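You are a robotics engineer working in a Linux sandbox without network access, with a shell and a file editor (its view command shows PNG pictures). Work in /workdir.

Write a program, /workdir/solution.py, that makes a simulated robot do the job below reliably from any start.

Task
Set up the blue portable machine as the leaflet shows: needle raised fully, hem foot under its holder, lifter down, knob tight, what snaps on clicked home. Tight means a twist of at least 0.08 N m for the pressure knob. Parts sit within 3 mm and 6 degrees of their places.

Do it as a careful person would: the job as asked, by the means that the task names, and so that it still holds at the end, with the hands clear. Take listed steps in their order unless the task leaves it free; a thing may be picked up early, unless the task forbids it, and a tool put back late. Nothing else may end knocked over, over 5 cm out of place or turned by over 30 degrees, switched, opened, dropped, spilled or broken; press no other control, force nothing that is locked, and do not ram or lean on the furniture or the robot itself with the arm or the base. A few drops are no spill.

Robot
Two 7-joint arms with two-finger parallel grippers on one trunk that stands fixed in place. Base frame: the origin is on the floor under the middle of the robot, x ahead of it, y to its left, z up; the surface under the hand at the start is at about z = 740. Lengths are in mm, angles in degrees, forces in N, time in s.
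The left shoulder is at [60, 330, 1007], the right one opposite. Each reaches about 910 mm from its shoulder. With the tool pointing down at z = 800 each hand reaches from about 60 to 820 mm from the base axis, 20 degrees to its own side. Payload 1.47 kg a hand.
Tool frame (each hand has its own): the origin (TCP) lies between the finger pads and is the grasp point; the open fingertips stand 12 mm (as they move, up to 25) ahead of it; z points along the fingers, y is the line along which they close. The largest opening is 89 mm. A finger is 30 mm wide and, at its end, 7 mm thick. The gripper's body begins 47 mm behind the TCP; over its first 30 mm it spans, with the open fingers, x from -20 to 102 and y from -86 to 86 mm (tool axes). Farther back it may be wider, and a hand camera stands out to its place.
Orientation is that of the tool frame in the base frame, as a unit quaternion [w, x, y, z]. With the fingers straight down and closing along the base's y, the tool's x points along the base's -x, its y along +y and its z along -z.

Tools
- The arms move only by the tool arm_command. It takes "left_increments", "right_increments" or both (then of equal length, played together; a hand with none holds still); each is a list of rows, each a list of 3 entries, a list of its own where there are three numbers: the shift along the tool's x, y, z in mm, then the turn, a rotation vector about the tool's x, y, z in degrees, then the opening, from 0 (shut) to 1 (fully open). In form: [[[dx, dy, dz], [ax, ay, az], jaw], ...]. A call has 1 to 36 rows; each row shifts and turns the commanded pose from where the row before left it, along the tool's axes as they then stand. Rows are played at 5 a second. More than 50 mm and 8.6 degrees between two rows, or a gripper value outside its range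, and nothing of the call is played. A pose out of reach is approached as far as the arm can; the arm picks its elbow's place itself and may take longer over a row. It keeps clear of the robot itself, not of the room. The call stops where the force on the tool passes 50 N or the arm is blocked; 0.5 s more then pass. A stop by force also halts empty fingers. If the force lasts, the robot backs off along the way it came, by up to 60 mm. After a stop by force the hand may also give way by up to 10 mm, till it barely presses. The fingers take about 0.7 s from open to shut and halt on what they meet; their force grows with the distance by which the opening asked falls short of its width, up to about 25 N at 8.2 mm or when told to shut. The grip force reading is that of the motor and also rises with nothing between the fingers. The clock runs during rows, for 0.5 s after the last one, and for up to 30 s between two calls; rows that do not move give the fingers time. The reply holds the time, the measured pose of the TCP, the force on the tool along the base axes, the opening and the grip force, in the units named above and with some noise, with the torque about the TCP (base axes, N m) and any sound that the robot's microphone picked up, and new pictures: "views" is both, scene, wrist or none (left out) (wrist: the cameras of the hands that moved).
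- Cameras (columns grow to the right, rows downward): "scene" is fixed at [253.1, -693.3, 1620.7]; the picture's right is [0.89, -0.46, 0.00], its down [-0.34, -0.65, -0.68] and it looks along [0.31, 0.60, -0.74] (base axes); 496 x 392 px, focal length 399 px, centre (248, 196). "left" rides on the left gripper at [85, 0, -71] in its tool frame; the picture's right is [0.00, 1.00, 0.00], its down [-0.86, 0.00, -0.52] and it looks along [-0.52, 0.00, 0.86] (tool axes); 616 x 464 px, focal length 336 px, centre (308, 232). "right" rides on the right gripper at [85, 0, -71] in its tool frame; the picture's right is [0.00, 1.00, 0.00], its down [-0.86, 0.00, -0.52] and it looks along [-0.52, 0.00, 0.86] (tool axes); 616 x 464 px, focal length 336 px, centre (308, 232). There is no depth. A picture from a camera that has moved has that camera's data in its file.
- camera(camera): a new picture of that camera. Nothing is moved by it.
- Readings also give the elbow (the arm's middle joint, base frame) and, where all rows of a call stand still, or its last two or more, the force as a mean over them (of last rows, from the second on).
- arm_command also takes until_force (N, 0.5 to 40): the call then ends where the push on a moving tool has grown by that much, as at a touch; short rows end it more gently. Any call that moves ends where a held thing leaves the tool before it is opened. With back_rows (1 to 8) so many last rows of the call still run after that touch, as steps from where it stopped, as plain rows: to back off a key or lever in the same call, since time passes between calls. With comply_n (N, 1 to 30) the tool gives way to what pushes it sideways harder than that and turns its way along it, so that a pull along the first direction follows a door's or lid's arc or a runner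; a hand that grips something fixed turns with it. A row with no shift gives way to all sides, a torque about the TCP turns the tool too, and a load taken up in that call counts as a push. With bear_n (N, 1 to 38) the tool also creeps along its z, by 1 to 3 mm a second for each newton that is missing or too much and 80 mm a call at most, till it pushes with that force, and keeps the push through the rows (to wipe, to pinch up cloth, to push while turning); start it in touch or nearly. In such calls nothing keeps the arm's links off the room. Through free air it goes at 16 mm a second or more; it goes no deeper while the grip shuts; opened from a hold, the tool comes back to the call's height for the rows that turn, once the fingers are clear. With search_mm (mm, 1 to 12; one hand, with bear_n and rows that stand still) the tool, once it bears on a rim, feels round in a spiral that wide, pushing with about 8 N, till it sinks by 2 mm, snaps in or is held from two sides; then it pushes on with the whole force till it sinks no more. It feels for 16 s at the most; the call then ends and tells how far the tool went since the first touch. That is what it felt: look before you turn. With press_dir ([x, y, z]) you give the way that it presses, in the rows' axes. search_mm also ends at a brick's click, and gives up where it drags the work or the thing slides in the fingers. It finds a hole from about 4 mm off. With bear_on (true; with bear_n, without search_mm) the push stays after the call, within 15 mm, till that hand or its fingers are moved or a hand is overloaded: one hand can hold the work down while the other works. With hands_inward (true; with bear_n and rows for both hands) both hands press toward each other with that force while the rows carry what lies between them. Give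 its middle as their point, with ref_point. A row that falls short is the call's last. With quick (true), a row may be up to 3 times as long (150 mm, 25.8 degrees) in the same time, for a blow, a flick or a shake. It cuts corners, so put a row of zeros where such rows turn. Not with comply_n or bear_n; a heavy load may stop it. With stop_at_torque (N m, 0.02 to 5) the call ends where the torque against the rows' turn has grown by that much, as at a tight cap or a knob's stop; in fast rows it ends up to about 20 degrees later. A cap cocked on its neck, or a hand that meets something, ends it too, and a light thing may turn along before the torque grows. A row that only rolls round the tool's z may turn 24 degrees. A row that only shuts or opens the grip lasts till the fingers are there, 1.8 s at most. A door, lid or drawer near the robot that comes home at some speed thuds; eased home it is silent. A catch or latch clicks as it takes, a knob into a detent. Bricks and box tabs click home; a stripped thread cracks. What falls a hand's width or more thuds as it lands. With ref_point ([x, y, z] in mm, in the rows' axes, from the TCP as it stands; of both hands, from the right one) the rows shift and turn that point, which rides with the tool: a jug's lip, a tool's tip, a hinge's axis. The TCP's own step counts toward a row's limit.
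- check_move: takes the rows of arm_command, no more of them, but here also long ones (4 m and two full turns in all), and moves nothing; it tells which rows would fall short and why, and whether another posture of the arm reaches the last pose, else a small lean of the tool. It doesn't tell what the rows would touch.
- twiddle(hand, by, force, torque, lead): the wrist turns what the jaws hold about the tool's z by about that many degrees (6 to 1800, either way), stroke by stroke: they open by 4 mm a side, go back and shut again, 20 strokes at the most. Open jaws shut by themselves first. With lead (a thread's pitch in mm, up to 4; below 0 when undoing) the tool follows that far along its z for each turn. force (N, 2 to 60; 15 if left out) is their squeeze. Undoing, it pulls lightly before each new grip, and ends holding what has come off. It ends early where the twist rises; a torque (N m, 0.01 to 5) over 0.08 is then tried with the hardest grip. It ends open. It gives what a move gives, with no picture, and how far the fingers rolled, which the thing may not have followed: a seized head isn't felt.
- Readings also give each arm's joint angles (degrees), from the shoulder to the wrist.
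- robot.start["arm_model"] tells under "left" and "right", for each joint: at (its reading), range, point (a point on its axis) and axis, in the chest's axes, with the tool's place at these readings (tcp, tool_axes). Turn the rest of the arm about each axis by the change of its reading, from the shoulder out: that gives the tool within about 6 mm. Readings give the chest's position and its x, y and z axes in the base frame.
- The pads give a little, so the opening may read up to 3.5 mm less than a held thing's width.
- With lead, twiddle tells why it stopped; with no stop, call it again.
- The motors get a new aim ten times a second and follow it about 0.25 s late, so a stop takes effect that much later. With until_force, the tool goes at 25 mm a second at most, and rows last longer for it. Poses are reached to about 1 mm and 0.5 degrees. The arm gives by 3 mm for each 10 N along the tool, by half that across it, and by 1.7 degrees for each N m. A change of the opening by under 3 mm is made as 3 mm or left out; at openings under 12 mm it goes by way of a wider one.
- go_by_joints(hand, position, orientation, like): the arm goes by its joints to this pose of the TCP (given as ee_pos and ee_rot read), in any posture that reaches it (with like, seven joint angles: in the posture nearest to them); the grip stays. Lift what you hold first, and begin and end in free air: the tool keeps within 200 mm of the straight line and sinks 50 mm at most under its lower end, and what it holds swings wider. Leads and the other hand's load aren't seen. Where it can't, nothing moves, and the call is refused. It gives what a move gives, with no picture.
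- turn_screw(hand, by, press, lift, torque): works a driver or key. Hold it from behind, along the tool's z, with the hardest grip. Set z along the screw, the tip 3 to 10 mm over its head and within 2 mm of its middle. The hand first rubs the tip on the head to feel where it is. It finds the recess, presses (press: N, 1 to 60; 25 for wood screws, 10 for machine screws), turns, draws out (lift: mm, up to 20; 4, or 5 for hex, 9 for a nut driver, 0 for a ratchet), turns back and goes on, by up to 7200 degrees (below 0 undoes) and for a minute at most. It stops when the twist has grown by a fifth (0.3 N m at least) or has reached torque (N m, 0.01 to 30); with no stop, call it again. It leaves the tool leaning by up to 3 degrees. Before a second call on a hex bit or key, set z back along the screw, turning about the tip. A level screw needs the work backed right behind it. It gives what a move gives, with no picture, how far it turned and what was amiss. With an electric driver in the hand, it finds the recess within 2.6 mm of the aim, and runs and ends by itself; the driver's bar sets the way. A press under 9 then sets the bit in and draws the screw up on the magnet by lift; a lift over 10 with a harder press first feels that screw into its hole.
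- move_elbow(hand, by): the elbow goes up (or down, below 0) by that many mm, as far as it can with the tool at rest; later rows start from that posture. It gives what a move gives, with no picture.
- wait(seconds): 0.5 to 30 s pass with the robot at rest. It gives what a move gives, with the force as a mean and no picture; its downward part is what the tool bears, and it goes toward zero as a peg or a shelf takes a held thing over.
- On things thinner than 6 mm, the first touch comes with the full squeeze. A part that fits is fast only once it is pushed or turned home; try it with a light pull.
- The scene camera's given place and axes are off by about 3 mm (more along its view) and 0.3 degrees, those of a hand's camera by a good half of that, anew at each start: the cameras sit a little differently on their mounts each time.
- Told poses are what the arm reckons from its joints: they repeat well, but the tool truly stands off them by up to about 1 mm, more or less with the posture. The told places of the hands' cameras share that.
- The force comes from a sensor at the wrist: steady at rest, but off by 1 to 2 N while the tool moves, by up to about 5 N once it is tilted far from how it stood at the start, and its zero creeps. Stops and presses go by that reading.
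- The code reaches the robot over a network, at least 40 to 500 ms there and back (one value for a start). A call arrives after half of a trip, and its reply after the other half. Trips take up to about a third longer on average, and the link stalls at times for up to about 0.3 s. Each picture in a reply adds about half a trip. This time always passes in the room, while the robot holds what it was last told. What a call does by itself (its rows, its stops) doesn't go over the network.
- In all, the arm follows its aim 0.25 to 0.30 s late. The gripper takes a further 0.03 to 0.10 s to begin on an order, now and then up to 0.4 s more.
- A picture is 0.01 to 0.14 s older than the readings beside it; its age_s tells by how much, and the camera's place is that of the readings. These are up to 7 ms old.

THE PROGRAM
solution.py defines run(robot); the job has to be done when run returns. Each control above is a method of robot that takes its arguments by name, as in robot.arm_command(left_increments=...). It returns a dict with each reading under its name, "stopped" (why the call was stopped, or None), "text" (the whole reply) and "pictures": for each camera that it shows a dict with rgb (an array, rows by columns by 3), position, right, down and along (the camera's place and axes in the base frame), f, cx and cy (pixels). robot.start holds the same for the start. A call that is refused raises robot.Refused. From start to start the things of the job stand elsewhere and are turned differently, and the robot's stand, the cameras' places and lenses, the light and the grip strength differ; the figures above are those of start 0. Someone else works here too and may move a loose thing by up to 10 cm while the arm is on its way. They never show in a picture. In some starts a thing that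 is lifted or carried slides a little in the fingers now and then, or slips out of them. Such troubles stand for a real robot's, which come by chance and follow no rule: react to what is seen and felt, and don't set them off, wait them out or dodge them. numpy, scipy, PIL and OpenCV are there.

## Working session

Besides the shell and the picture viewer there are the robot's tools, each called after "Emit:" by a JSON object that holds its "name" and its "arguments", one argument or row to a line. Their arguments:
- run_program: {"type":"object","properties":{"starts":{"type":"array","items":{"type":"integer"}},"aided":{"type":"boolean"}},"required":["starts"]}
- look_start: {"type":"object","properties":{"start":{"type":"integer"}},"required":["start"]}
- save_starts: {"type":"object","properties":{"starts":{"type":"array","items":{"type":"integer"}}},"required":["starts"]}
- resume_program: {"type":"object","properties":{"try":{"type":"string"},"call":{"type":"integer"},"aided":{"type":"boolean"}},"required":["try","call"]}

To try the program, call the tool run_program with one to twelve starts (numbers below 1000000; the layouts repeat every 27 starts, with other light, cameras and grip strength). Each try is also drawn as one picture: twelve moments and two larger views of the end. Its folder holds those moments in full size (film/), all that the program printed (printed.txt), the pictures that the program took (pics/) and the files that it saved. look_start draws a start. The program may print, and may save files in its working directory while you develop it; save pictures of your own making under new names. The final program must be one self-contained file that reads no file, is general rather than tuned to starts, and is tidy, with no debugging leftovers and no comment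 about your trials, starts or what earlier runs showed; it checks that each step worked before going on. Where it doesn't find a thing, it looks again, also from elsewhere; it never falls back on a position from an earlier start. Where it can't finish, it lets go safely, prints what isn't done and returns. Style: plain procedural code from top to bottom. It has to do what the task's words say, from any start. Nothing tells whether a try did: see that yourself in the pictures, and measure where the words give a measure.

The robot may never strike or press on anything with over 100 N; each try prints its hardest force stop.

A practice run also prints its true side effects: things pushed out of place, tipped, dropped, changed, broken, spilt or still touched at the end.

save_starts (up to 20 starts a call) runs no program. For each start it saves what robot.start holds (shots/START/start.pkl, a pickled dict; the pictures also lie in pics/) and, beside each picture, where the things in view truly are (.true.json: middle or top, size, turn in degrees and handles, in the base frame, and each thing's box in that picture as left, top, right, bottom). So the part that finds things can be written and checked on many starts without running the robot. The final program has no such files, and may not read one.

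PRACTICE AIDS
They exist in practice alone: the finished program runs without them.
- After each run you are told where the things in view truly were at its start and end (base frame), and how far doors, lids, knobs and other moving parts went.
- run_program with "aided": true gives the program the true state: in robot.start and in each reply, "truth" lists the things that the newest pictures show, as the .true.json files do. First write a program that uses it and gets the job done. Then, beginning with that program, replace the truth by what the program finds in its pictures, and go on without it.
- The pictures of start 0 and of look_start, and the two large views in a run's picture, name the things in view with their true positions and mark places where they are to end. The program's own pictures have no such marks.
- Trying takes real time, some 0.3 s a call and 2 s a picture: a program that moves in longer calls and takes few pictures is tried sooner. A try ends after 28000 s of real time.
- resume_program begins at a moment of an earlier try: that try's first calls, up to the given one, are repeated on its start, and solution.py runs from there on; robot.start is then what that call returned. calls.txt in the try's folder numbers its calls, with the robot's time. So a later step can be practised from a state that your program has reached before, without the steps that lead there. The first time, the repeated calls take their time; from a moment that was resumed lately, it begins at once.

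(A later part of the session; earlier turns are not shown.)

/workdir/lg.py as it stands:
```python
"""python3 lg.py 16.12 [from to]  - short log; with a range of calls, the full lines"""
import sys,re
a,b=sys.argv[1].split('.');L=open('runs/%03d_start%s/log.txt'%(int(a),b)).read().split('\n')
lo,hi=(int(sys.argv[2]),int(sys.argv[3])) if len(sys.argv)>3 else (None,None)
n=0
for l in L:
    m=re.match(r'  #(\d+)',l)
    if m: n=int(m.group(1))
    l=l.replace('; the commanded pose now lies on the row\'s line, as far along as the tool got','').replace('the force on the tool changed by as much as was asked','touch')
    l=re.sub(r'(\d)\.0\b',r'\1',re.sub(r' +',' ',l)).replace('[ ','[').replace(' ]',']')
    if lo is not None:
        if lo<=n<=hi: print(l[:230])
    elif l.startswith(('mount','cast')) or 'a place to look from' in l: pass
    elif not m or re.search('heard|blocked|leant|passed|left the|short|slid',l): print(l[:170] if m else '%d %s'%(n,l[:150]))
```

```bash
cd /workdir; cat src/i_look.py src/j_grip.py
```

```text
# ---------------------------------------------------------------- looking around

AROUND = [(-40, 270, 340), (0, -390, 340), (-190, -20, 340), (200, 0, 470), (200, -260, 470),
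          (-210, 270, 340), (-210, -320, 340), (60, 400, 340), (130, -480, 340), (-120, -560, 340)]
ON_MACHINE = [(10, 10, 210, BED), (10, -140, 230, BED), (55, -50, 230, TOP), (55, -170, 230, TOP), (30, 75, 230, 12)]


def bearing(hand, point):
    return np.degrees(np.arctan2(*(point - SHOULDER[hand])[1::-1]))


def ahead(T):
    """The level direction in which a leaning tool points."""
    return unit((T[:3, 0] + T[:3, 2]) * (1, 1, 0))


def lean_of(T):
    return np.degrees(np.arccos(min(1, -T[2, 2])))


def view_pose(target, distance, R):
    """The tool's pose, with these axes, at which its camera looks at the target from that distance."""
    camera = pose(R=R) @ MOUNT
    return pose(target - camera[:3, 2] * distance - camera[:3, 3], R)


def look_at(target, distance, leans=(31, 40), hands=HANDS):
    options = [dict(hand=hand, way=[view_pose(target, distance + more, aim(heading, lean))], width=S[hand]['width'], margin=12,
                    cost=0.5 * abs(heading) + more + 3 * abs(lean - leans[0]) + 0.1 * np.linalg.norm(target - SHOULDER[hand]),
                    **({} if S[hand]['held'] else dict(gape=WIDEST)))
               for hand in hands for lean in leans for heading in range(-75, 76, 15) for more in (0, 70)]
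    return look(begin_at(options, 'a place to look from')['hand'])


def calibrate(hand):
    for shift in (0 * X, -50 * X, 60 * Z, 80 * X):
        go(hand, shifted(here(hand), shift))
        pic = look(hand)
        mount = mount_error(pic)
        if mount is not None:
            S[hand].update(mount=mount, cast=colour_cast(pic))
            return
    raise Trouble('the %s camera does not show its own fingers clearly' % hand)


def begin(robot):
    S.update(robot=robot, clicks=0, setbacks=0, machine=None, room=None, things=[], trays=[], fitted=[], placed=[], lost=None, sore=[], missed=[], views=[])
    for hand in HANDS:
        S[hand] = dict(jaw=WIDEST, held=None, way=None, mount=np.zeros(6), cast=np.zeros(3))
    note(robot.start)
    for hand in HANDS:
        S[hand]['rest'] = S[hand]['joints']
    for hand in HANDS:
        rest = pose((440, 0.95 * SHOULDER[hand][1], 1130), aim(0, 31))
        S[hand]['rest'] = best_posture(hand, [rest], obstacles())[0]
        park(hand)
        calibrate(hand)
        park(hand)


def find_machine():
    """Look down on the table till the machine's top shows whole; gives that picture."""
    for y in (30, 250, -250):
        target = vec(590, y, TABLE)
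        for distance in (500, 540, 470):
            pic = look_at(target, distance)
            middle, M = machine_in(pic)
            if M is not None:
                S.update(machine=M, room=pose(M[:3, 3]) if S['room'] is None else S['room'])
                return pic
            if middle is None:
                break
            target = vec(middle[0] - 30, middle[1], TABLE)
    raise Trouble('the blue machine is not to be seen')


def glance(target, distance, leans, kinds, reach, deck):
    """Note the loose things of these kinds within reach of a target; gives the picture, or None if there is no way to take it."""
    try:
        pic = look_at(target, distance, leans)
    except Trouble as trouble:
        print('A view is left out:', trouble)
        return None
    notice(pic, kinds, target, reach, deck)
    return pic


def survey(x, y, distance, deck=0, kinds=PARTS):
    """Look for loose things around a point of the machine's frame."""
    leans = (52, 60) if deck == BED else (40, 31, 48) if x > 150 else (31, 40)
    return glance(at(S['machine'], (x, y, deck)), distance, leans, kinds if deck else PARTS, 230, deck)


def thread_of(thing):
    return max(('red', 'yellow'), key=thing.get) if max(thing['red'], thing['yellow']) > 0.15 else None


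def seek(step):
    """The known things that may be the step's part; till there is one, looks around, first where a part was last lost."""
    views = [(*view, 0) for view in AROUND] + ON_MACHINE
    if S['lost'] is not None:
        views = sorted(views + [(*S['lost'][:2], 300, 0)], key=lambda view: np.linalg.norm(S['lost'][:2] - view[:2]))
    views += [(x + 40, y + 50, distance - 60, 0) for x, y, distance in AROUND]
    while True:
        things = [thing for thing in S['things'] if thing['kind'] in step['kinds']]
        fitting = [thing for thing in things if thread_of(thing) == step.get('thread', thread_of(thing))]
        unsure = [thing for thing in things if not (thread_of(thing) or thing['checked'])]
        if any(thing['score'] > SURE or len(views) <= len(AROUND) for thing in fitting):
            return fitting
        if unsure:
            unsure[0]['checked'] = True
            glance(unsure[0]['T'][:3, 3], 200, (62, 0) if 'thread' in step else (31, 48), step['kinds'], 130, unsure[0]['deck'])
        elif views:
            survey(*views.pop(0), step['kinds'])
        else:
            raise Trouble('the %s is not to be seen' % step['name'])


def find_marks(pic, centre, least=0.4):
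    """Correct the machine's pose by what the picture shows of it around a point of its frame."""
    M = flat(*S['machine'][:2, 3], TABLE, yaw_of(S['machine']))
    marks = marks_seen(pic, M)
    marks = marks[np.all(np.abs(marks[:, :3] - centre) < (75, 75, 90), 1)]
    if centre[2] < TOP - 20:
        pic = masked(pic, M, BODY[:1])
        marks = marks[(marks[:, 2] > 25) | (centre[1] > 45)]

    def model(x):
        return placed(M @ pose(centre) @ flat(*x) @ pose(-centre), marks)

    grid = [vec(x, y, 0, 0) for x in np.arange(-6, 6.1, 0.75) for y in np.arange(-6, 6.1, 0.75)]
    support = edge_support(pic, np.array([model(x) for x in grid])) - 0.006 * np.linalg.norm(grid, axis=1)
    x, share = fit_edges([pic], lambda x: [model(x)], (3, 3, 0.6, 0.4), (3, 2, 1.5), grid[np.argmax(support)])
    if share < least:
        raise Moved('the machine does not show where it stood')
    S['machine'] = M @ pose(centre) @ flat(*x) @ pose(-centre)
    return x, share


# ---------------------------------------------------------------- taking things up

def corner_at(point, R, width):
    """The tool's pose, with these axes, that has the lower corners of the fingers on both sides of a point."""
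    return pose(point - R @ vec(-15, 0, tip_depth(width)), R)


def hold(width, height, lean, x=0.0, y=0.0, yaw=0, skews=(0,), cost=0):
    """A grip in a part's frame, with the fingers' lower corner at this height on both sides of (x, y).

    The jaws may come askew by the given angles, and turn the part as they shut."""
    corner = vec(-0.5 - 15 * max(0, 1 - lean / 25), 0, height)
    G = flat(x, y, 0, yaw) @ corner_at(corner, aim(0, lean), width)
    return dict(G=G, width=width, height=height, centre=vec(x, y, 0), skews=skews, cost=cost)


def too_low(P, grip, deck):
    """By how much a grip on a part at P has to be raised to keep the fingertips a millimetre over the deck or the tray."""
    return TABLE + (deck or 4 * (P[2, 3] > TABLE + 2)) + 1 - P[2, 3] - grip['height']


def grip_way(kind, P, grip, deck):
    """The poses from which a part at P is looked at, looked at again and gripped."""
    T, height = shifted(P @ grip['G'], max(0, too_low(P, grip, deck)) * Z), PARTS[kind]['size'][2]
    above = shifted(T, (height - grip['height'] + 12) * Z)
    first = view_pose(P[:3, 3] + height * Z - 20 * ahead(T), 160 + radius(kind), T[:3, :3])
    return [shifted(first, max(0, above[2, 3] + 10 - first[2, 3]) * Z), above, T]


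def grip_options(thing, hand, grip, cost):
    kind, P, options = thing['kind'], thing['T'], []
    straight = bearing(hand, P[:3, 3]) - yaw_of(P)
    for skew in straight + np.arange(-105, 106, 15) if kind in ROUND else grip['skews']:
        first, above, T = grip_way(kind, swung(P, at(P, grip['centre']), Z, skew), grip, thing['deck'])
        awkward = 0.4 * abs(skew - straight) if kind in ROUND else 3 * abs(skew)
        awkward += 350 * any(apart(P, M) < 12 and abs(T[:3, 1] @ M[:3, 1]) > 0.85 for M in S['missed'])
        width = min(WIDEST, grip['width'] + 12 + (kind not in ROUND) * min(0.5 * abs(skew), 18))
        for start, gape, more in ((first, WIDEST, 0), (shifted(above, 45 * Z), WIDEST, 120), (first, max(width, 46), 140)):
            options.append(dict(hand=hand, way=[start, above, T], width=width, cost=cost + grip['cost'] + awkward + more,
                                thing=thing, grip=grip, skew=skew, gape=gape))
    return options


def holding(hand):
    held = S[hand]['held']
    if held and not held['width'] - 4.5 < S[hand]['width'] < held['width'] + 4:
        S[hand]['held'] = None
        S['lost'] = at(inv(S['machine']), here(hand)[:3, 3])
    return bool(S[hand]['held'])


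def over_ground(hand, T):
    """T, where the fingertips are meant to be a millimetre over the ground, with its height put right by touching that."""
    if feel(hand, shifted(here(hand), (T[2, 3] - 3.5 - here(hand)[2, 3]) * Z), 3, step=1.5):
        return shifted(T, (here(hand)[2, 3] + 1 - T[2, 3]) * Z)
    return T


def take(step, plan):
    """From the plan's first pose, look at the thing, grip it and lift it; the jaws' line is shunned there if that fails."""
    hand, thing, grip = plan['hand'], plan['thing'], plan['grip']
    first, kind, deck = look(hand), thing['kind'], thing['deck']
    seen = [t for t in notice(first, step['kinds'], thing['T'][:3, 3], 130, deck) if t['kind'] == kind and apart(t['T'], thing['T']) < 12]
    if not seen:
        S['things'] = [t for t in S['things'] if t is not thing]
        raise Trouble('the %s is not where it was seen' % step['name'])
    if thread_of(seen[0]) != step.get('thread', thread_of(seen[0])):
        raise Trouble('this %s has other thread' % kind)
    P = seen[0]['T'] = locate([first], kind, seen[0]['T'], deck)[0]
    if kind in ROUND:
        P = flat(*P[:3, 3], yaw_of(thing['T']))
    elif abs(wrap(yaw_of(P) - yaw_of(thing['T']))) > 12 or P[:3, 2] @ thing['T'][:3, 2] < 0.99:
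        raise Trouble('the %s lies otherwise than it seemed' % step['name'])
    skew = plan['skew'] and plan['skew'] + wrap(yaw_of(thing['T']) - yaw_of(P))
    S[hand]['jaw'] = plan['width']
    go(hand, grip_way(kind, swung(P, at(P, grip['centre']), Z, skew), grip, deck)[1], rest=2)
    second = look(hand)
    Q = locate([first, second], kind, P, deck)[0]
    if fit_part([in_the_open(second, deck)], PARTS[kind], Q, [0.1] * 6, (1.5,))[1] < 0.3:
        raise Trouble('the %s does not stay where it was seen' % step['name'])
    Q = swung(Q, at(Q, grip['centre']), Z, skew)
    T = grip_way(kind, Q, grip, deck)[2]
    G, above = inv(Q) @ T, shifted(T, (here(hand)[2, 3] - T[2, 3]) * Z)
    go(hand, above)
    S['missed'].append(pose(Q[:3, 3], T[:3, :3]))
    if feel(hand, T, 6, step=5) and here(hand)[2, 3] > T[2, 3] + 2:
        go(hand, above)
        raise Trouble('the fingers met something on their way to the %s' % step['name'])
    settle(hand, over_ground(hand, T) if kind == 'foot' and too_low(Q, grip, deck) > -1 else T)
    if 11 < jaws(hand, 0) < 17 and kind == 'foot':
        G = shifted(G, 0.22 * (S[hand]['width'] - 11) * Y)
    S[hand]['held'] = dict(kind=kind, G=G, first=G, width=grip['width'], grip=grip, thing=seen[0], tried=False)
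    if not holding(hand):
        jaws(hand, plan['width'])
        go(hand, above)
        raise Trouble('the jaws did not shut on the %s' % step['name'])
    S.update(things=[t for t in S['things'] if t is not seen[0]], missed=[])
    go(hand, above, step=5)
    go(hand, plan['way'][0] if deck else shifted(T, max(45, above[2, 3] - T[2, 3]) * Z), step=12)


def slip_of(P, Q):
    """How far a part that was gripped at P has gone ahead or aside, has sunk and has tipped when it is at Q."""
    D = inv(P) @ Q
    return vec(np.linalg.norm(D[:2, 3]), abs(D[2, 3]), np.degrees(np.arccos(min(D[2, 2], 1))))


def slid_fits(pic, shape, P, pinch, spread):
    """Fits of a held part that may have slid far from P, or tipped about the pinch; sinking straight is likeliest."""
    grid = np.array([(a, z, tilt) for tilt in range(-24, 25, 2) for a in np.arange(-6, 6.1, 0.5) for z in range(-20, 4, 2)])
    tipped = {tilt: swung(P, at(P, pinch), pic['tool'][:3, 1], tilt) for tilt in set(grid[:, 2])}
    guesses = [shifted(tipped[tilt], a * ahead(pic['tool']) + z * Z) for a, z, tilt in grid]
    edges = edges_seen(shape, P, pic)
    support = edge_support(pic, np.array([placed(G, edges) for G in guesses]), 1.2)
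    tops = [np.argsort(np.abs(grid) @ doubt - support)[:n] for doubt, n in (((1, 0, 1), 3), ((0.005, 0, 1), 3), ((0.005, 0, 0.002), 8))]
    return [fit_part([pic], shape, guesses[k], spread, (3, 2, 1.5)) for k in np.unique(np.concatenate(tops))]


def measure_held(hand, pic):
    """Find how the part truly sits in the fingers, where it may have slid or tipped; gives the picture with the part masked."""
    if not holding(hand):
        raise Trouble('the part has left the fingers')
    held = S[hand]['held']
    kind, bare = held['kind'], dict(pic, hidden=0 * pic['hidden'])
    first, last = (pic['tool'] @ inv(held[G]) for G in ('first', 'G'))
    shape = {**PARTS[kind], **PARTS[kind].get('held', {})}
    points = at(first, shape['edges'][:, :3])
    x, y, _ = at(inv(pic['tool']), points).T
    beside = np.abs(y) - S[hand]['width'] / 2
    shape['edges'] = shape['edges'][shows(pic, points) | (x > 17) | (beside < -0.7) | (beside > 36)]
    aside, roll, twist = dict(foot=(0.01, 0.4, 0.01), cover=(0.8, 1.5, 1.5), extension=(0.8, 0.4, 1.5)).get(kind, (0.8, 0.4, 0.01))
    fits = [fit_part([bare], shape, P, (1.5, aside, 0.8, roll, 0.4, twist), (5, 3, 2, 1.5)) for P in (first, last)]
    if fits[0][1] < 0.7 and kind not in FEET:
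        pinch = held['grip']['centre'] + (held['grip']['height'] + 8) * Z
        fits += slid_fits(bare, shape, first, pinch, (0.4, aside, 2, roll, 0.3, twist))
    Q, share = max(fits, key=lambda fit: fit[1] - min(np.minimum(slip_of(first, fit[0]) * 0.03, 0.12).sum(), 0.27))
    if share > 0.4:
        held['G'] = inv(Q) @ pic['tool']
    return masked(pic, pic['tool'] @ inv(held['G']), shape['boxes'])


def sunk(held):
    """How far the held part seems to have slid down since it was gripped."""
    return max(0, held['G'][2, 3] - held['first'][2, 3])


def let_go(hand, rise):
    jaws(hand, S[hand]['held']['width'] + 7)
    S[hand]['held'] = None
    lift(hand, rise, step=8)


def bare_spots(pics, reach):
    """Places in front of the machine where one of the pictures shows nothing but table within reach."""
    pics = [in_the_open(pic) for pic in pics if pic]
    disc = np.vstack([ring(r, 0)[:, :3] for r in np.arange(5, reach + 1, 8)])

    def bare(pic, points):
        seen, wood = shows(pic, points), likeness(sample(pic['tone'], project(pic, points)), 'wood')
        return seen.mean() > 0.9 and coloured(pic, points, 'wood') > 0.8 and np.mean(wood[seen] < 0.2) < 0.01

    spots = [vec(*at(S['machine'], (x, y, 0))[:2], TABLE) for x in range(-100, -260, -30) for y in range(-240, 280, 40)]
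    return [p for p in spots if any(bare(pic, p + disc) for pic in pics)]


def to_bare_place(hand, ways):
    """Take the held part over the bare table, to the best of the options that ways(spot) gives; gives that option."""
    held, options = S[hand]['held'], []
    lean = min(40, lean_of(held['G']))

    def views():
        if not S['setbacks']:
            yield S['views']
        for y in (30, -150, 200):
            yield [measure_held(hand, look_at(at(S['machine'], (-170 - 3 * (lean - 31), y, 0)), 380, (lean,), (hand,)))]

    for pics in views():
        spots = bare_spots(pics, radius(held['kind']) + 22)
        options += [dict(option, hand=hand, width=held['width'] + 7) for spot in spots for option in ways(spot)]
        if choose(options):
            break
    return begin_at(options, 'a bare place on the table')


def set_down(hand, regrips=()):
    """Put the held part on the bare table, so that it can be taken with one of the regrips (hand and grip) if any are given."""
    held = S[hand]['held']
    kind = held['kind']

    def askew(arm, T):
        return abs(wrap(np.degrees(np.arctan2(*ahead(T)[1::-1])) - bearing(arm, T[:3, 3])))

    def test(option):
        thing = dict(kind=kind, T=option['P'], deck=0)
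        plan = choose([o for arm, grip in regrips for o in grip_options(thing, arm, grip, 0)])
        return not regrips or (plan is not None and plan['cost'] < 250)

    def ways(spot):
        for P in [flat(*spot, yaw) for yaw in range(0, 360, 20)]:
            T = P @ held['G']
            costs = [askew(arm, P @ grip['G']) * (kind not in ROUND) + 0.3 * abs(np.linalg.norm((spot - SHOULDER[arm])[:2]) - 520)
                     for arm, grip in regrips]
            if askew(hand, T) < 110 or lean_of(T) < 20:
                yield dict(way=[shifted(T, 40 * Z), T], cost=1.5 * min(costs, default=0), P=P, test=test)

    plan = to_bare_place(hand, ways)
    measure_held(hand, look(hand))
    T = plan['P'] @ held['G']
    go(hand, shifted(T, 22 * Z))
    feel(hand, shifted(T, -(sunk(held) + 3) * Z), 4)
    P = here(hand) @ inv(held['G'])
    let_go(hand, PARTS[kind]['size'][2] + 15)
    S['things'].append({**held['thing'], 'deck': 0, 'T': flat(*P[:2, 3], TABLE, yaw_of(P))})


def turn_over(hand):
    """Stand the held foot, which lay on its back, on its heel on the bare table, tipped so that it sinks on its sole when let go."""
    def ways(spot):
        for heading in range(0, 360, 20):
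            T = pose(spot + 31 * Z, aim(heading, -42))
            yield dict(way=[shifted(T, 40 * Z), T], cost=abs(spot[0] - S['machine'][0, 3] + 190))

    T = to_bare_place(hand, ways)['way'][1]
    go(hand, shifted(T, 15 * Z))
    feel(hand, T, 3)
    let_go(hand, 45)
    S['lost'] = at(inv(S['machine']), T[:3, 3])


def drag_options(thing):
    """Ways to bear on a cover that lies behind the machine with the shut fingertips, and to draw it out beside the machine.

    The fingertips slide on it as they draw, so the farther in they begin, the better."""
    P, M, options = thing['T'], S['machine'], []
    x, y, _ = at(inv(M), P[:3, 3])
    if thing['kind'] == 'cover' and x > 120 and -310 < y < 50:
        for hand, end in zip(HANDS, ((152, 75), (152, -335))):
            shift = (at(M, (*end, 0)) - P[:3, 3]) * (1, 1, 0)
            for point in at(P, [(a, b, 3) for a in (-17, 0, 17) for b in (-29, -10, 10, 29)]):
                cost = 630 + 3 * (point - P[:3, 3]) @ unit(shift)
                for T in [corner_at(point, aim(heading, lean), 0) for heading in range(-90, 91, 10) for lean in (50, 58, 66)]:
                    way = [shifted(T, 25 * Z + shift), shifted(T, 25 * Z), T, shifted(T, shift / 3), shifted(T, shift)]
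                    options.append(dict(hand=hand, way=way, width=0, gape=0, margin=4, cost=cost, thing=thing, shift=shift, end=end))
    return options


def draw_out(plan):
    hand, way = plan['hand'], plan['way']
    go(hand, way[1], step=10)
    feel(hand, shifted(way[2], -4 * Z), 3, step=2)
    T = here(hand)
    glide(hand, T, T, shifted(T, plan['shift']), step=9, rest=1, bear_n=4, press_dir=(-Z @ T[:3, :3]).tolist())
    lift(hand, 25, step=8)
    S[hand]['way'] = None
    S['things'] = [t for t in S['things'] if t is not plan['thing']]
    survey(*plan['end'], 300)


def fetch(step):
    """Take the step's part in a grip with which it can be put in place, and give the hand that has it.

    It goes by way of the table if it cannot be gripped so where it lies, or if it did not go in as it is held."""
    onward = {}
    for hand in HANDS:
        for k, grip in enumerate(step['holds']):
            plan = choose(seat_options(step, hand, grip), False)
            onward[hand, k] = 0.5 * plan['cost'] if plan else None
    final = [(hand, step['holds'][k]) for (hand, k), cost in onward.items() if cost is not None]
    if not final:
        survey(-120, 0, 250)
        raise Trouble('the way to the place of the %s is not clear' % step['name'])
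    for _ in range(6):
        for hand in filter(holding, HANDS):
            held = S[hand]['held']
            if held['kind'] == 'sole' and any(held['grip'] is grip for grip in step['holds']):
                turn_over(hand)
            elif step['topples'] or (not held['tried'] and any(hand == arm and held['grip'] is grip for arm, grip in final)):
                held['tried'] = True
                return hand
            else:
                set_down(hand, final)
        options = []
        for thing in seek(step):
            doubt = 150 * max(0, 0.8 - thing['score'])
            for (hand, k), cost in onward.items():
                options += grip_options(thing, hand, step['holds'][k], doubt + ((NEVER if step['topples'] else 400) if cost is None else cost))
            for hand in HANDS:
                for grip in step['other_holds']:
                    options += grip_options(thing, hand, grip, doubt + 400)
            options += drag_options(thing)
        plan = begin_at(options, 'the ' + step['name'])
        if 'grip' in plan:
            take(step, plan)
        else:
            draw_out(plan)
    raise Trouble('the %s cannot be gripped as it has to be' % step['name'])
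```

```bash
cd /workdir; cat src/k_place.py src/l_controls.py src/m_job.py
```

```text
# ---------------------------------------------------------------- putting parts in place

def seat_way(step, T):
    """The poses from which the tool looks at a seat, stands over it, and is at it."""
    above = shifted(T, step['rise'] * Z)
    return [shifted(above, step['up'] * Z - step['back'] * ahead(T)), above, T]


def seat_options(step, hand, grip):
    seat, options = S['machine'] @ step['seat'] @ flat(0, step['slide'], 0), []
    straight = bearing(hand, seat[:3, 3]) - yaw_of(seat)
    for yaw in straight + np.arange(-60, 61, 10) if step['free'] else [0]:
        T = seat @ flat(0, 0, 0, yaw) @ grip['G']
        way = seat_way(step, T) + [swung(T, seat[:3, 3], Z, a) for a in step['swings']]
        options.append(dict(hand=hand, way=way, width=grip['width'] + 7, yaw=yaw, cost=0.4 * abs(yaw - straight) * step['free']))
    return options


def line_up(hand, step):
    """Bring the held part near its seat and measure both in one picture; gives the part's pose when it is there."""
    plan = begin_at(seat_options(step, hand, S[hand]['held']), 'the place of the ' + step['name'], False)
    find_marks(measure_held(hand, look(hand)), step['seat'][:3, 3])
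    step.update(plan=plan, grip=S[hand]['held']['grip'], clicks=S['clicks'])
    return S['machine'] @ step['seat'] @ flat(0, step['slide'], 0, plan['yaw'])


def height_over(hand, P):
    """How high the held part is over the pose P."""
    return (here(hand) @ inv(S[hand]['held']['G']))[2, 3] - P[2, 3]


def push_home(hand, T, direction, force):
    """Push along a direction with this force, going no farther beyond T than the arm gives under it."""
    feel(hand, shifted(here(hand), ((T[:3, 3] - here(hand)[:3, 3]) @ direction + 3 + 0.5 * force) * direction), force, step=1.5)


def gauge(hand, step, P):
    """Learn by touch how low the held part hangs, by standing it on the machine's top before its seat P."""
    held, start = S[hand]['held'], here(hand)
    spot = shifted(P, (TOP - step['seat'][2, 3]) * Z - 21 * S['machine'][:3, 0])
    T = spot @ held['G']
    go(hand, shifted(T, (start[2, 3] - T[2, 3]) * Z))
    if feel(hand, shifted(T, -(sunk(held) + 2) * Z), 3, step=2):
        held['G'] = shifted(held['G'], height_over(hand, spot) * Z)
    go(hand, shifted(spot @ held['G'], step['rise'] * Z), shifted(P @ held['G'], step['rise'] * Z), step=8)


def silent(step):
    """Whether a part that snaps on has not done so yet."""
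    return step['snaps'] and S['clicks'] == step['clicks']


def put_on(hand, step):
    """Lower the held part to its seat, feeling for the way in if it lands on a rim; push it home and leave it there."""
    P, held = line_up(hand, step), S[hand]['held']
    go(hand, shifted(P @ held['G'], step['rise'] * Z), rest=1)
    measure_held(hand, look(hand))
    if step['topples'] and (sunk(held) > 2.5 or S['setbacks']):
        gauge(hand, step, P)
    T = P @ held['G']
    go(hand, shifted(T, step['rise'] * Z), step=8)
    if not feel(hand, shifted(T, (step['entry'] + 3) * Z), 6):
        settle(hand, shifted(T, (step['entry'] + 3) * Z))
    S['placed'] = [(step['kind'], step['seat'] @ flat(0, step['slide'], 0))]
    for tries_left in (2, 1, 0):
        feel(hand, shifted(here(hand), (-step['past'] - sunk(held) - height_over(hand, P)) * Z), 6)
        if height_over(hand, P) < step['stuck'] or (step['snaps'] and not silent(step)):
            break
        if not tries_left:
            raise Trouble('the %s does not go in' % step['name'])
        feel_round(hand)
    for k, force in enumerate(step['push']):
        if not k or silent(step):
            push_home(hand, shifted(T, -sunk(held) * Z), -Z, force)
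    if step['topples'] and silent(step):
        raise Trouble('the %s does not click' % step['name'])
    let_go(hand, step['rise'] - height_over(hand, P) + sunk(held))
    go(hand, seat_way(step, T)[0])


def look_at_seat(step):
    """Gives the hand that left a part at its seat, and its picture of that place."""
    hand = step['plan']['hand']
    options = [o for o in seat_options(step, hand, step['grip']) if abs(o['yaw'] - step['plan']['yaw']) < 6]
    begin_at(options, 'the place of the ' + step['name'], False)
    if S[hand]['jaw'] < step['grip']['width']:
        jaws(hand, WIDEST)
    return hand, masked(look(hand), S['machine'], BODY[:int(step['seat'][2, 3] < 100)])


def inspect(step):
    """Look at a part that was left at its seat; gives the hand that did, and the part's pose in the seat's frame."""
    kind, high = step['kind'], min(step['stuck'], 11)
    spread = (1, 1.5, 2, 1, 1, 0.01 if kind in ROUND else 3)
    guesses = {(0, 0), (0, high / 2), (0, high), (step['slide'] / 2, 0), (step['slide'], 0)}
    for last_look in (False, True):
        hand, pic = look_at_seat(step)
        seat = S['machine'] @ step['seat']
        fits = [fit_part([pic], PARTS[kind], seat @ flat(0, y, z), spread, (6, 4, 2.5, 1.5)) for y, z in guesses]
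        Q, share = max(fits, key=lambda fit: fit[1] - 0.02 * abs(fit[0][2, 3] - seat[2, 3]))
        if share > 0.4:
            break
        if last_look:
            S['placed'] = []
            raise Trouble('the %s does not show in its place' % step['name'])
        find_machine()
    if apart(seat, Q) > 1.5:
        with contextlib.suppress(Moved):
            find_marks(masked(pic, Q, PARTS[kind]['boxes']), step['seat'][:3, 3])
    S['placed'] = [(kind, inv(S['machine']) @ Q)]
    return hand, inv(S['machine'] @ step['seat']) @ Q


def note_fitted(step, D):
    """Accept a part whose pose in its seat's frame is D, if that is near enough."""
    if np.linalg.norm(D[:2, 3]) > 2.8 or not -3 < D[2, 3] < 4.2 or (step['kind'] not in ROUND and abs(yaw_of(D)) > 5):
        raise Moved('the %s is not quite in its place' % step['name'])
    S['fitted'].append((step['kind'], step['seat'] @ flat(D[0, 3], D[1, 3], 0)))
    S['placed'] = []


def press_on(hand, step, force):
    """Press with the fingertips on the part at its seat; gives how high over its seat they found it."""
    gap, height = step['press']
    way = seat_way(step, corner_at(at(S['machine'] @ step['seat'], (0, 0, height - 1)), here(hand)[:3, :3], gap))
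    S[hand]['jaw'], S[hand]['way'] = gap, way
    go(hand, way[0], way[1], step=12)
    feel(hand, way[2], 5, step=5)
    push_home(hand, way[2], -Z, force)
    high = here(hand)[2, 3] - way[2][2, 3] - 1
    go(hand, way[1], step=8)
    S[hand]['jaw'] = step['grip']['width'] + 7
    go(hand, seat_way(step, S['machine'] @ step['seat'] @ flat(0, 0, 0, step['plan']['yaw']) @ step['grip']['G'])[0])
    return high


def see_home(step):
    """Check a part at its seat, and press on it if it seems to stand high or has not clicked as it should."""
    hand, D = inspect(step)
    for force in (28, 36):
        if step['press'] and (silent(step) or D[2, 3] > 3) and np.linalg.norm(D[:2, 3]) < 4:
            high = press_on(hand, step, force if step['snaps'] else 10)
            hand, D = inspect(step)
            D[2, 3] = min(D[2, 3], high)
    if silent(step):
        raise Trouble('the %s does not click' % step['name'])
    note_fitted(step, D)


def wrench(hand):
    """Force and torque on the tool, in its own axes."""
    return np.array([S[hand]['force'], S[hand]['torque']]) @ here(hand)[:3, :3]


def twist_on(hand, centre, idle):
    """The twist about the upright through centre that resists a clockwise turn; idle is the wrench of the open hand."""
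    force, torque = (wrench(hand) - idle) @ here(hand)[:3, :3].T
    return (torque + np.cross(here(hand)[:3, 3] - centre, force) / 1000)[2]


def tighten(step):
    """Turn the knob on its stud, stroke by stroke, till two strokes in a row find it tight."""
    hand, D = inspect(step)
    half, width = step['swings'][0], step['grip']['width']
    P = S['machine'] @ step['seat'] @ flat(0, 0, 0, step['plan']['yaw'])
    middle, centre, high = P @ step['grip']['G'], P[:3, 3], np.clip(D[2, 3], 2, 8)
    way, angle, tight = seat_way(step, middle), 0, 0

    def arc_to(end):
        return [shifted(swung(middle, centre, Z, a), high * Z) for a in np.linspace(angle, end, int(abs(end - angle) / 8) + 2)[1:]]

    S[hand]['jaw'] = width + 8
    go(hand, way[1], step=12)
    if feel(hand, shifted(middle, high * Z), 6):
        raise Trouble('the fingers met something on their way to the knob')
    for _ in range(45):
        go(hand, *arc_to(half), degrees=8.5, rest=2)
        angle, idle = half, wrench(hand)
        if abs(jaws(hand, 0) - width) > 4:
            raise Trouble('the knob is not between the fingers')
        held_back = glide(hand, *arc_to(-half), degrees=8.5, stop_at_torque=0.13)['stopped']
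        for _ in range(5 if held_back else 0):
            glide(hand, swung(here(hand), centre, Z, -2), rest=3)
            if twist_on(hand, centre, idle) > 0.15:
                break
        tight = tight + 1 if held_back and twist_on(hand, centre, idle) > 0.12 else 0
        angle = wrap(yaw_of(here(hand) @ inv(middle)))
        high = max(2, high - (half - angle) / 450)
        jaws(hand, width + 8)
        if tight == 2:
            break
    lift(hand, step['rise'] - high, step=8)
    go(hand, way[1], way[0])
    if tight < 2:
        raise Trouble('the knob does not get tight')
    note_fitted(step, inspect(step)[1])


def push_along(step):
    """Push the extension along its rail with the side of the left fingers till it is flush with the bed."""
    _, D = inspect(step)
    for force in (5, 8):
        if D[1, 3] < 1.5:
            break
        M, options = S['machine'], []
        side, left = at(M @ step['seat'], (10, 28.5, 16)), M[:3, 1]
        for lean in (0, 15, 30):
            for tilt in (20, 30, 40):
                T = corner_at(side, M[:3, :3] @ turn(X, -tilt) @ aim(0, lean), 0)
                clear = shifted(T, (D[1, 3] + 20) * left)
                options.append(dict(hand='left', way=[shifted(clear, 70 * Z), clear], T=T, width=0, cost=lean + abs(tilt - 30)))
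        plan = begin_at(options, 'the side of the extension', False)
        jaws('left', 0)
        go('left', plan['way'][1], step=12)
        feel('left', plan['T'], force, step=2)
        go('left', *plan['way'][::-1], step=12)
        _, D = inspect(step)
    note_fitted(step, D)


def before_holder(hand, step, G):
    """Go to where the tool waits before the holder."""
    seat = S['machine'] @ step['seat']
    S[hand]['way'] = [here(hand), shifted(seat @ G, 7 * Z - 32 * seat[:3, 0])]
    go(hand, S[hand]['way'][1], rest=1)


def reach_under(hand, T):
    """Slide the fingers along the needle plate to T, under the machine's head; at a touch, come back a little and get into line."""
    forward = S['machine'][:3, 0]
    go(hand, shifted(T, -12 * forward), step=8, rest=2)
    if feel(hand, T, 3, step=1.5):
        short = (T[:3, 3] - here(hand)[:3, 3]) @ forward
        if short > 3.5:
            raise Trouble('something is in the way under the holder')
        T = shifted(T, -(short + 0.7) * forward)
        glide(hand, T, rest=1)
    settle(hand, T, forward)


def slip_under(hand, step):
    """Slide the foot under its holder, toe to the front and heel raised so that the fingers clear the thumb screw, and leave it there."""
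    line_up(hand, step)
    held, forward = S[hand]['held'], S['machine'][:3, 0]
    before_holder(hand, step, held['G'])
    find_marks(measure_held(hand, look(hand)), step['seat'][:3, 3])
    fingertips = at(held['G'], (-15, 0, tip_depth(held['width'])))
    S['placed'] = [('foot', step['seat'])]
    reach_under(hand, S['machine'] @ step['seat'] @ pose((-0.2, 0, max(2.4, 1.8 - fingertips[2])), turn(Y, -7)) @ held['G'])
    jaws(hand, held['width'] + 5)
    S[hand]['held'] = None
    go(hand, shifted(here(hand), 3 * Z - 3 * forward), shifted(here(hand), 4 * Z - 15 * forward), S[hand]['way'][1], step=5)
    go(hand, S[hand]['way'][0])


def foot_offset(pic, seat):
    """The foot's pose in its seat's frame, sought on a grid by its outline, its two dark bars and its tone, warmer than the plate's."""
    plate = at(seat, [(x, y, 0) for x in range(6, 17, 2) for y in (-24, -20, -16, 16, 20, 24)])
    warm = np.clip((pic['tone'][..., 0] - np.median(sample(pic['tone'], project(pic, plate))[:, 0])) / 0.05, 0, 1)
    rim = outline([(x, y, 1.2) for x, y in FOOT_OUTLINE], 2)
    inner, core, outer = (rim[:, :3] + s * np.cross(Z, rim[:, 3:]) for s in (0.9, 2.5, -1.2))
    shifts = np.array([(x, y, 0) for x in np.arange(-14, 10.1, 0.5) for y in np.arange(-9, 9.1, 0.5)])
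    moves, found = (shifts @ seat[:3, :3].T)[:, None], []
    for yaw in range(-30, 31, 2):
        P = seat @ flat(0, 0, 0, yaw)
        inside, outside = (sample(warm, project(pic, at(P, p) + moves)).mean(1) for p in (np.vstack([inner, core]), outer))
        bar, before, behind = (sample(pic['tone'], project(pic, at(P, FOOT_BARS + d * X) + moves))[..., 2] for d in (0, -1.8, 1.8))
        score = edge_support(pic, placed(P, PARTS['foot']['edges']) + np.dstack([moves, 0 * moves]), 0.7)
        score += inside - outside + 0.4 * np.tanh((before + behind) / 2 - bar).mean(1) - 0.004 * abs(yaw)
        found.append((score.max(), (inside - outside)[score.argmax()], flat(*shifts[score.argmax()], yaw)))
    _, contrast, D = max(found, key=lambda f: f[0])
    if contrast < 0.39:
        S['placed'] = []
        raise Trouble('the foot does not show in its place')
    return D


def drag_foot(hand, step, D, shift):
    """Bear with the shut fingertips on the front of the foot, which lies at D, clear of the needle, and draw it along by shift."""
    seat = S['machine'] @ step['seat']
    G = corner_at(at(D, (min(-9, -10.5 - D[0, 3]), 0.5, 0)), aim(0, 78), 0)
    S[hand]['jaw'] = 0
    before_holder(hand, step, G)
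    reach_under(hand, shifted(seat @ G, 7.5 * Z))
    feel(hand, shifted(here(hand), -8.5 * Z), 3, step=1.5)
    T = here(hand)
    glide(hand, T, T, shifted(T, seat[:3, :3] @ (shift + 0.4 * unit(shift))), step=3, rest=2, bear_n=3, press_dir=(-Z @ T[:3, :3]).tolist())
    glide(hand, shifted(here(hand), 9 * Z), step=3, rest=1)
    go(hand, shifted(here(hand), -15 * seat[:3, 0]), S[hand]['way'][0], step=10)


def push_foot(hand, step, D):
    """Find the bed by touch before the foot, which lies short of its seat at D, and push it on by its toe with the shut fingertips."""
    seat = S['machine'] @ step['seat']
    G, forward = corner_at(vec(-19.5, D[1, 3] - 0.6, 0), aim(0, 75), 0), seat[:3, 0]
    start = shifted(seat @ G, (D[0, 3] - 4) * forward)
    S[hand]['jaw'] = 0
    before_holder(hand, step, G)
    go(hand, shifted(start, 7 * Z), step=8, rest=1)
    feel(hand, shifted(start, -3 * Z), 3, step=1.5)
    T = shifted(seat @ G, (here(hand)[2, 3] + 1.8 - start[2, 3]) * Z)
    glide(hand, shifted(T, (D[0, 3] - 4) * forward), rest=1)
    feel(hand, T, 4, step=1.5)
    go(hand, shifted(here(hand), 5 * Z - 10 * forward), S[hand]['way'][0], step=10)


def set_straight(step):
    """Check the foot under its holder and move it to its place while it lies off; if that does not help, draw it out to take it anew."""
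    for tries_left in range(5, -1, -1):
        hand, pic = look_at_seat(step)
        find_marks(masked(pic, S['machine'] @ step['seat'], [(-24, 24, -11, 11, 0, 5)]), step['seat'][:3, 3], 0.25)
        D = foot_offset(pic, S['machine'] @ step['seat'])
        if abs(yaw_of(D)) > 7:
            break
        if abs(D[0, 3] + 0.2) < 1.9 and abs(D[1, 3]) < 1.2:
            return note_fitted(step, flat(*D[:3, 3]))
        if tries_left and abs(D[1, 3]) < 1.2 and D[0, 3] < 0:
            push_foot(hand, step, D)
        elif tries_left:
            drag_foot(hand, step, D, -vec(max(0, D[0, 3]), D[1, 3], 0))
    drag_foot(hand, step, D, -(46 + D[0, 3]) * X)
    S.update(placed=[], lost=BED * Z)
    raise Trouble('the foot lay askew under its holder')


# ---------------------------------------------------------------- the wheel and the lifter

def mark_angle(pic):
    """The way that the red mark on the wheel's face points, from the back over the top, in degrees."""
    grid = np.array([(x, 0, z) for x in np.arange(-23, 23, 0.25) for z in np.arange(-23, 23, 0.25) if x * x + z * z < 23 ** 2])
    points = at(S['machine'], WHEEL - 5 * Y + grid)
    red = grid[(sample(pic['tone'], project(pic, points))[:, 0] > 0.6) & shows(pic, points)]
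    if not 100 < len(red) < 1200:
        raise Trouble('the red mark of the wheel does not show')
    along = np.linalg.svd(red - red.mean(0), full_matrices=False)[2][0]
    x, _, z = along * np.sign(along @ red.mean(0))
    return np.degrees(np.arctan2(z, x))


def wheel_pose(lean, back=0):
    """The tool's pose with its fingers around the wheel and its camera before the wheel's face."""
    R = S['machine'][:3, :3] @ aim(0, lean, -90)
    return pose(at(S['machine'], WHEEL) - R[:, 2] * (13 + back), R)


def raise_needle():
    """Turn the wheel stroke by stroke, its top toward the front, till its red mark is on top."""
    hand, stroke = 'right', 35
    options = [dict(hand=hand, way=[wheel_pose(lean, 55), wheel_pose(lean), wheel_pose(lean + stroke)], width=WIDEST, cost=0, lean=lean)
               for lean in range(-10, 66, 5)]
    first = lean = begin_at(options, 'the wheel', False)['lean']
    jaws(hand, WIDEST)
    find_marks(look(hand), WINDER)
    go(hand, wheel_pose(lean), step=10, rest=1)

    def roll_to(end):
        go(hand, *[wheel_pose(a) for a in np.linspace(lean, end, int(abs(end - lean) / 5) + 2)[1:]], rest=1)
        return end

    for _ in range(10):
        todo = (90 - mark_angle(look(hand)) + 90) % 360 - 90
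        if abs(todo) < 3:
            break
        if not first - 8 < lean + todo < first + stroke + 4:
            lean = roll_to(first if todo > 0 else first + stroke)
        if not 50 < jaws(hand, 0) < 62:
            jaws(hand, WIDEST)
            break
        lean = roll_to(np.clip(lean + todo, first - 8, first + stroke + 4))
        jaws(hand, WIDEST)
    go(hand, wheel_pose(lean, 55), step=10)
    if abs(todo) >= 3:
        raise Trouble('the red mark of the wheel does not come to the top')


def paddle_at(angle):
    """The pose, in the room, of the lifter when it is turned down by this angle."""
    return S['machine'] @ pose(LIFTER, turn(Y, -angle))


def lifter_angle(pic):
    points = np.array([(x, y, 3.5) for x in np.arange(-78, -57, 3) for y in np.arange(-8, 9, 4)])
    angles = np.arange(-10, 71, 2)
    red = np.array([coloured(pic, at(paddle_at(a), points), 'red') for a in angles])
    if red.max() < 0.4:
        raise Trouble('the lifter does not show')
    return angles[red > red.max() - 0.1].mean()


def lower_lifter():
    """Press the lifter's paddle down along its arc with the shut fingers."""
    options = []
    for hand in HANDS:
        for lean in (84, 88, 92):
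            way = [corner_at(at(paddle_at(a), (-60, 0, 3)), S['machine'][:3, :3] @ aim(0, lean), 0) for a in (-8, 20, 48)]
            options.append(dict(hand=hand, way=[shifted(way[0], -70 * ahead(way[0]))] + way, width=0, cost=abs(lean - 88)))
    plan = begin_at(options, 'the lifter', False)
    hand, R = plan['hand'], plan['way'][0][:3, :3]
    jaws(hand, 0)
    go(hand, plan['way'][1], step=10)
    for angle in range(0, 49, 8):
        T = corner_at(at(paddle_at(angle), (-60, 0, 3)), R, 0)
        if feel(hand, T, 15):
            break
    blocked = angle < 48 or np.linalg.norm(here(hand)[:3, 3] - T[:3, 3]) > 5
    go(hand, shifted(here(hand), 4 * Z - 6 * ahead(here(hand))), shifted(here(hand), 10 * Z - 40 * ahead(here(hand))), plan['way'][0], step=10)
    jaws(hand, WIDEST)
    if blocked or lifter_angle(look(hand)) < 35:
        raise Trouble('the lifter does not go all the way down')
# ---------------------------------------------------------------- the job

TRIES = 9


def part_step(name, kind, seat, holds, entry, **more):
    """One part of the leaflet.

    seat: its place in the machine's frame; entry: how high over that it first meets the machine;
    stuck: from what height on it has not found its way in; past: how far beyond the seat the fingers may aim;
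    rise, up, back: where the tool waits over the seat and looks from; push: the forces that it gets while still held;
    press: the opening and the height at which fingertips can press on it; topples: it may be let go only once it is fast;
    swings: angles by which the tool must be able to turn about the seat."""
    step = dict(name=name, kind=kind, kinds=[kind], seat=flat(*seat), holds=holds, other_holds=[], entry=entry, stuck=3.5, past=2.5,
                rise=entry + 12, up=8, back=48, slide=0, free=seat[2] > TOP, swings=(), snaps=False, push=(), press=None,
                topples=False, place=put_on, finish=see_home)
    return {**step, **more}


def part_steps():
    """The parts in the leaflet's order."""
    def holds(width, height, *leans):
        return [hold(width, height, lean, cost=25 * k) for k, lean in enumerate(leans)]

    def on_post(side, z):
        return (*SOCKETS[side][:2], z)

    cover_holds = [hold(5.2, 4.4, lean, 0, RIB, yaw, range(-57, 58, 3), cost=abs(lean - 25))
                   for yaw in (0, 180) for lean in (10, 25, 38, 50, 56, 62)]
    cover_holds += [hold(25.2, 4.4, lean, 0, RIB, yaw + skew, cost=abs(lean - 25) + 3 * abs(skew) + 20)
                    for yaw in (90, -90) for skew in range(-27, 28, 9) for lean in (10, 25, 38, 52, 60)]
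    extension_holds = {yaw: [hold(57, 26, lean, x, 0, yaw, (0, -10, 10), cost=abs(x) + abs(lean - 25))
                             for lean in (0, 25, 40, 55) for x in (0, -20, 20)] for yaw in (0, 180)}
    end_holds = [hold(57, 37, lean, x, 0, yaw, (0, -10, 10, -20, 20), cost=100 + abs(x))
                 for lean in (0, 3, 15, 40, 60) for x in (-46, -36, 36, 46) for yaw in (0, 180)]
    foot_holds = [hold(12.5, -1.5, lean, 7, 0, yaw, range(-30, 31, 10), cost=lean) for yaw in (0, 180) for lean in (10, 25, 45, 60)]
    foot_holds += [hold(36, -1.5, lean, 0.7, 0, yaw, cost=120 + lean) for yaw in (90, -90) for lean in (10, 25, 45, 60)]
    return [
        part_step('bobbin case', 'case', (0, 0, 38.5), holds(32.5, 7.5, 52), 6, rise=32, press=(24, 13)),
        part_step('wound bobbin', 'bobbin', (0, 0, 42.2), holds(20.8, 6.5, 52), 9.5, rise=28, stuck=7, past=-3.8, thread='red'),
        part_step('hook cover', 'cover', (0, 0, 58.5), [hold(5.2, 4.4, 52, 1, RIB)], 4, other_holds=cover_holds,
                  back=62, stuck=2.8, snaps=True, press=(0, 3)),
        part_step('bed extension', 'extension', (33, 71.5, 12), extension_holds[0], 7, other_holds=extension_holds[180] + end_holds,
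                  rise=25, slide=17, back=70, up=35, finish=push_along),
        part_step('empty bobbin', 'bobbin', WINDER, holds(20.8, 1.2, 40, 52, 64), 17.5,
                  stuck=6, snaps=True, push=(25,), press=(8, 11.5), thread=None),
        part_step('pressure knob', 'knob', STUD, holds(26, 3, 27, 38), 15, stuck=10, swings=(45, -45), finish=tighten),
        *[part_step(side + ' spool post', 'post', on_post(side, 238.5), holds(6, 14, 42, 54), 8.5,
                    stuck=5.5, snaps=True, push=(25, 31, 37), press=(8, 13), topples=True) for side in HANDS],
        *[part_step(side + ' felt', 'felt', on_post(side, 251.5), holds(29.5, -1.5, 40, 52), 62, stuck=25, press=(10, 5)) for side in HANDS],
        *[part_step(colour + ' reel', 'reel', on_post(side, 256.5), holds(30, 14, 40, 52), 57, stuck=25, press=(10, 42), thread=colour)
          for side, colour in zip(HANDS, ('red', 'yellow'))],
        *[part_step(side + ' spool cap', 'cap', on_post(side, 298.5), holds(14, 4.5, 40, 52), 15,
                    stuck=11, snaps=True, push=(18,), press=(16, 4)) for side in HANDS],
        part_step('hem foot', 'foot', (46.2, 0, BED), [hold(12.5, -1.5, 67, 2)], 0,
                  kinds=FEET, other_holds=foot_holds, rise=2, back=60, up=22, place=slip_under, finish=set_straight),
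    ]


def fit(step):
    """Bring a part to its seat, unless it was last seen there, and make it fast."""
    if not S['placed'] or any(map(holding, HANDS)):
        S['placed'] = []
        step['place'](fetch(step), step)
    step['finish'](step)


def persist(action, *what):
    """Do something, trying again after trouble."""
    moved = False
    for S['setbacks'] in range(TRIES):
        try:
            if moved:
                find_machine()
                moved = False
            return action(*what)
        except Trouble as trouble:
            for hand in HANDS:
                holding(hand)
                back_out(hand)
            if S['setbacks'] == TRIES - 1:
                raise
            print('Trying again:', trouble)
            moved = moved or isinstance(trouble, Moved)


def run(robot):
    *steps, foot = part_steps()
    todo = [(step['name'], fit, step) for step in steps] + [('needle', raise_needle), (foot['name'], fit, foot), ('lifter', lower_lifter)]
    try:
        begin(robot)
        notice(find_machine(), PARTS, S['machine'][:3, 3], 450)
        S['views'] = [survey(*view) for view in AROUND[2::-1]]
        while todo:
            persist(*todo[0][1:])
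            todo.pop(0)
    except Trouble as trouble:
        print('Giving up: %s. Not done: %s.' % (trouble, ', '.join(job[0] for job in todo)))
    for hand in HANDS:
        try:
            if holding(hand):
                set_down(hand)
            park(hand)
        except Trouble as trouble:
            print('While clearing the hands:', trouble)
```

```bash
cd /workdir; cat tmp/t22.py; cat tmp/r.sh; ls runs/ | tail -8; python3 lg.py 52.8 145 175 | cut -c1-200 | tail -40
```

```text
exec(open('tmp/footpics.py').read())
import sys
ims=[]
for a in sys.argv[2:]:
    r,k=a.split(':'); p=pic(r,int(k)); ims.append(show(p,[],r=None,s=float(sys.argv[1]),text=a))
sheet(ims,3)
#!/bin/bash
cd /workdir && python3 -c "import sys; sys.path.insert(0,'/workdir'); sys.argv=sys.argv[1:]; exec(open(sys.argv[0]).read())" "$@"
051_start1
051_start19
051_start46
051_start73
051_start8
052_start1
052_start19
052_start8
 #151 t263 l [418.5 156.8 935.3] F [0. 0. 0.] tz -0.00 w 88.8 
begin_at a place to look from 0.1s ('left', 'cost 85', 'head 15 lean 31', [29, -23, 5, 153, -38, 35, 77])
 #152 t264 l [418.5 156.8 935.3] F [0. 0. -0.2] tz 0.00 w 88.8 
 #153 P20 picture left w 88.8
notice 1.5s bobbin(568,264,744|0 1.00 ) cover(452,165,746|29 0.65)
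locate cover [452.4 165.6 747.4 -8.2 -2.4 29.9] 0.74 
 #154 t269 l [440.2 313.6 1130.1] F [0.3 0.1 -0.2] tz 0.01 w 88.8 travel 
 #155 t272 r [417. 166.3 935.4] F [-0.1 -0.4 -1.9] tz -0.00 w 88.8 travel 
begin_at a place to look from 0.1s ('right', 'cost 105', 'head 0 lean 31', [59, 20, 4, 103, -39, 49, 86])
 #156 t273 r [417.1 166.4 935.5] F [-0.2 -0.2 -1.9] tz -0.00 w 88.8 
 #157 P21 picture right w 88.8
notice 1.3s bobbin(568,263,743|0 1.00 ) cover(451,165,745|29 0.66)
locate cover [451.9 165.1 746. -8. -2.6 29.8] 0.75 
 #158 t278 r [440. -313.7 1130.] F [0. -0.1 -1.8] tz -0.01 w 88.8 travel 
 #159 t280 l [453. 166.4 841.7] F [-0.4 -0.1 -0.3] tz -0.00 w 88.8 travel 
begin_at a place to look from 0.1s ('left', 'cost 76', 'head 15 lean 9', [34, -1, -9, 143, -13, 30, 50])
 #160 t281 l [453.2 166.6 841.8] F [0.3 0. -0.2] tz 0.00 w 88.8 
 #161 P22 picture left w 88.8
notice 1.7s cover(452,165,743|30 0.66)
locate cover [453.7 166.3 746.8 2.1 -12. -148.8] 0.67 
 #162 t285 l [457. 20.1 860.8] F [0.2 -0.2 0.] tz -0.01 w 88.8 travel 
 #163 t287 l [377.3 146. 895.9] F [-0.1 -0.3 -0.1] tz 0.00 w 88.8 
 #164 t289 l [377.1 146.4 805.4] F [-0.1 -0.5 -0.4] tz -0.01 w 88.8 
begin_at a place to look from 0.5s ('left', 'cost 113', 'head 15 lean 59', [53, 38, 17, 150, 81, -72, 6])
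 #165 t290 l [377.2 146.2 805.8] F [0. -0.4 -0.4] tz -0.00 w 88.8 
 #166 P23 picture left w 88.8
notice 2.0s bobbin(569,265,744|0 1.00 ) cover(453,166,747|29 0.66)
locate cover [454. 166.6 746. -8.9 1.4 29.7] 0.74 
 #167 t294 l [377.2 145.8 845.8] F [-0.1 -0.5 -0.1] tz 0.00 w 88.8 travel 
 #168 t296 l [513.9 64.6 983.2] F [-0.6 -0.2 0.] tz -0.01 w 88.8 
 #169 t298 l [439.2 313.7 1130.4] F [-0.4 0.1 -0.4] tz 0.01 w 88.8 
 #170 t300 r [507.7 -145. 1010.3] F [-0.1 -0.3 -2.3] tz -0.00 w 88.8 travel 
 #171 t303 r [377.1 147. 845.9] F [0.2 -0.3 -2.8] tz -0.00 w 88.8 
 #172 t304 r [377.3 146.2 806.4] F [-0.1 -0.2 -2.7] tz -0.01 w 88.8 
begin_at a place to look from 0.4s ('right', 'cost 111', 'head 15 lean 59', [62, 27, 7, 123, -107, 49, 145])
 #173 t305 r [377.1 146. 806.5] F [0.3 -0.4 -2.7] tz -0.01 w 88.8 
 #174 P24 picture right w 88.8
notice 1.9s bobbin(568,263,743|0 1.00 ) cover(453,165,744|29 0.66)
locate cover [453.6 165.7 744.9 -8.8 1.5 29.5] 0.74 
```

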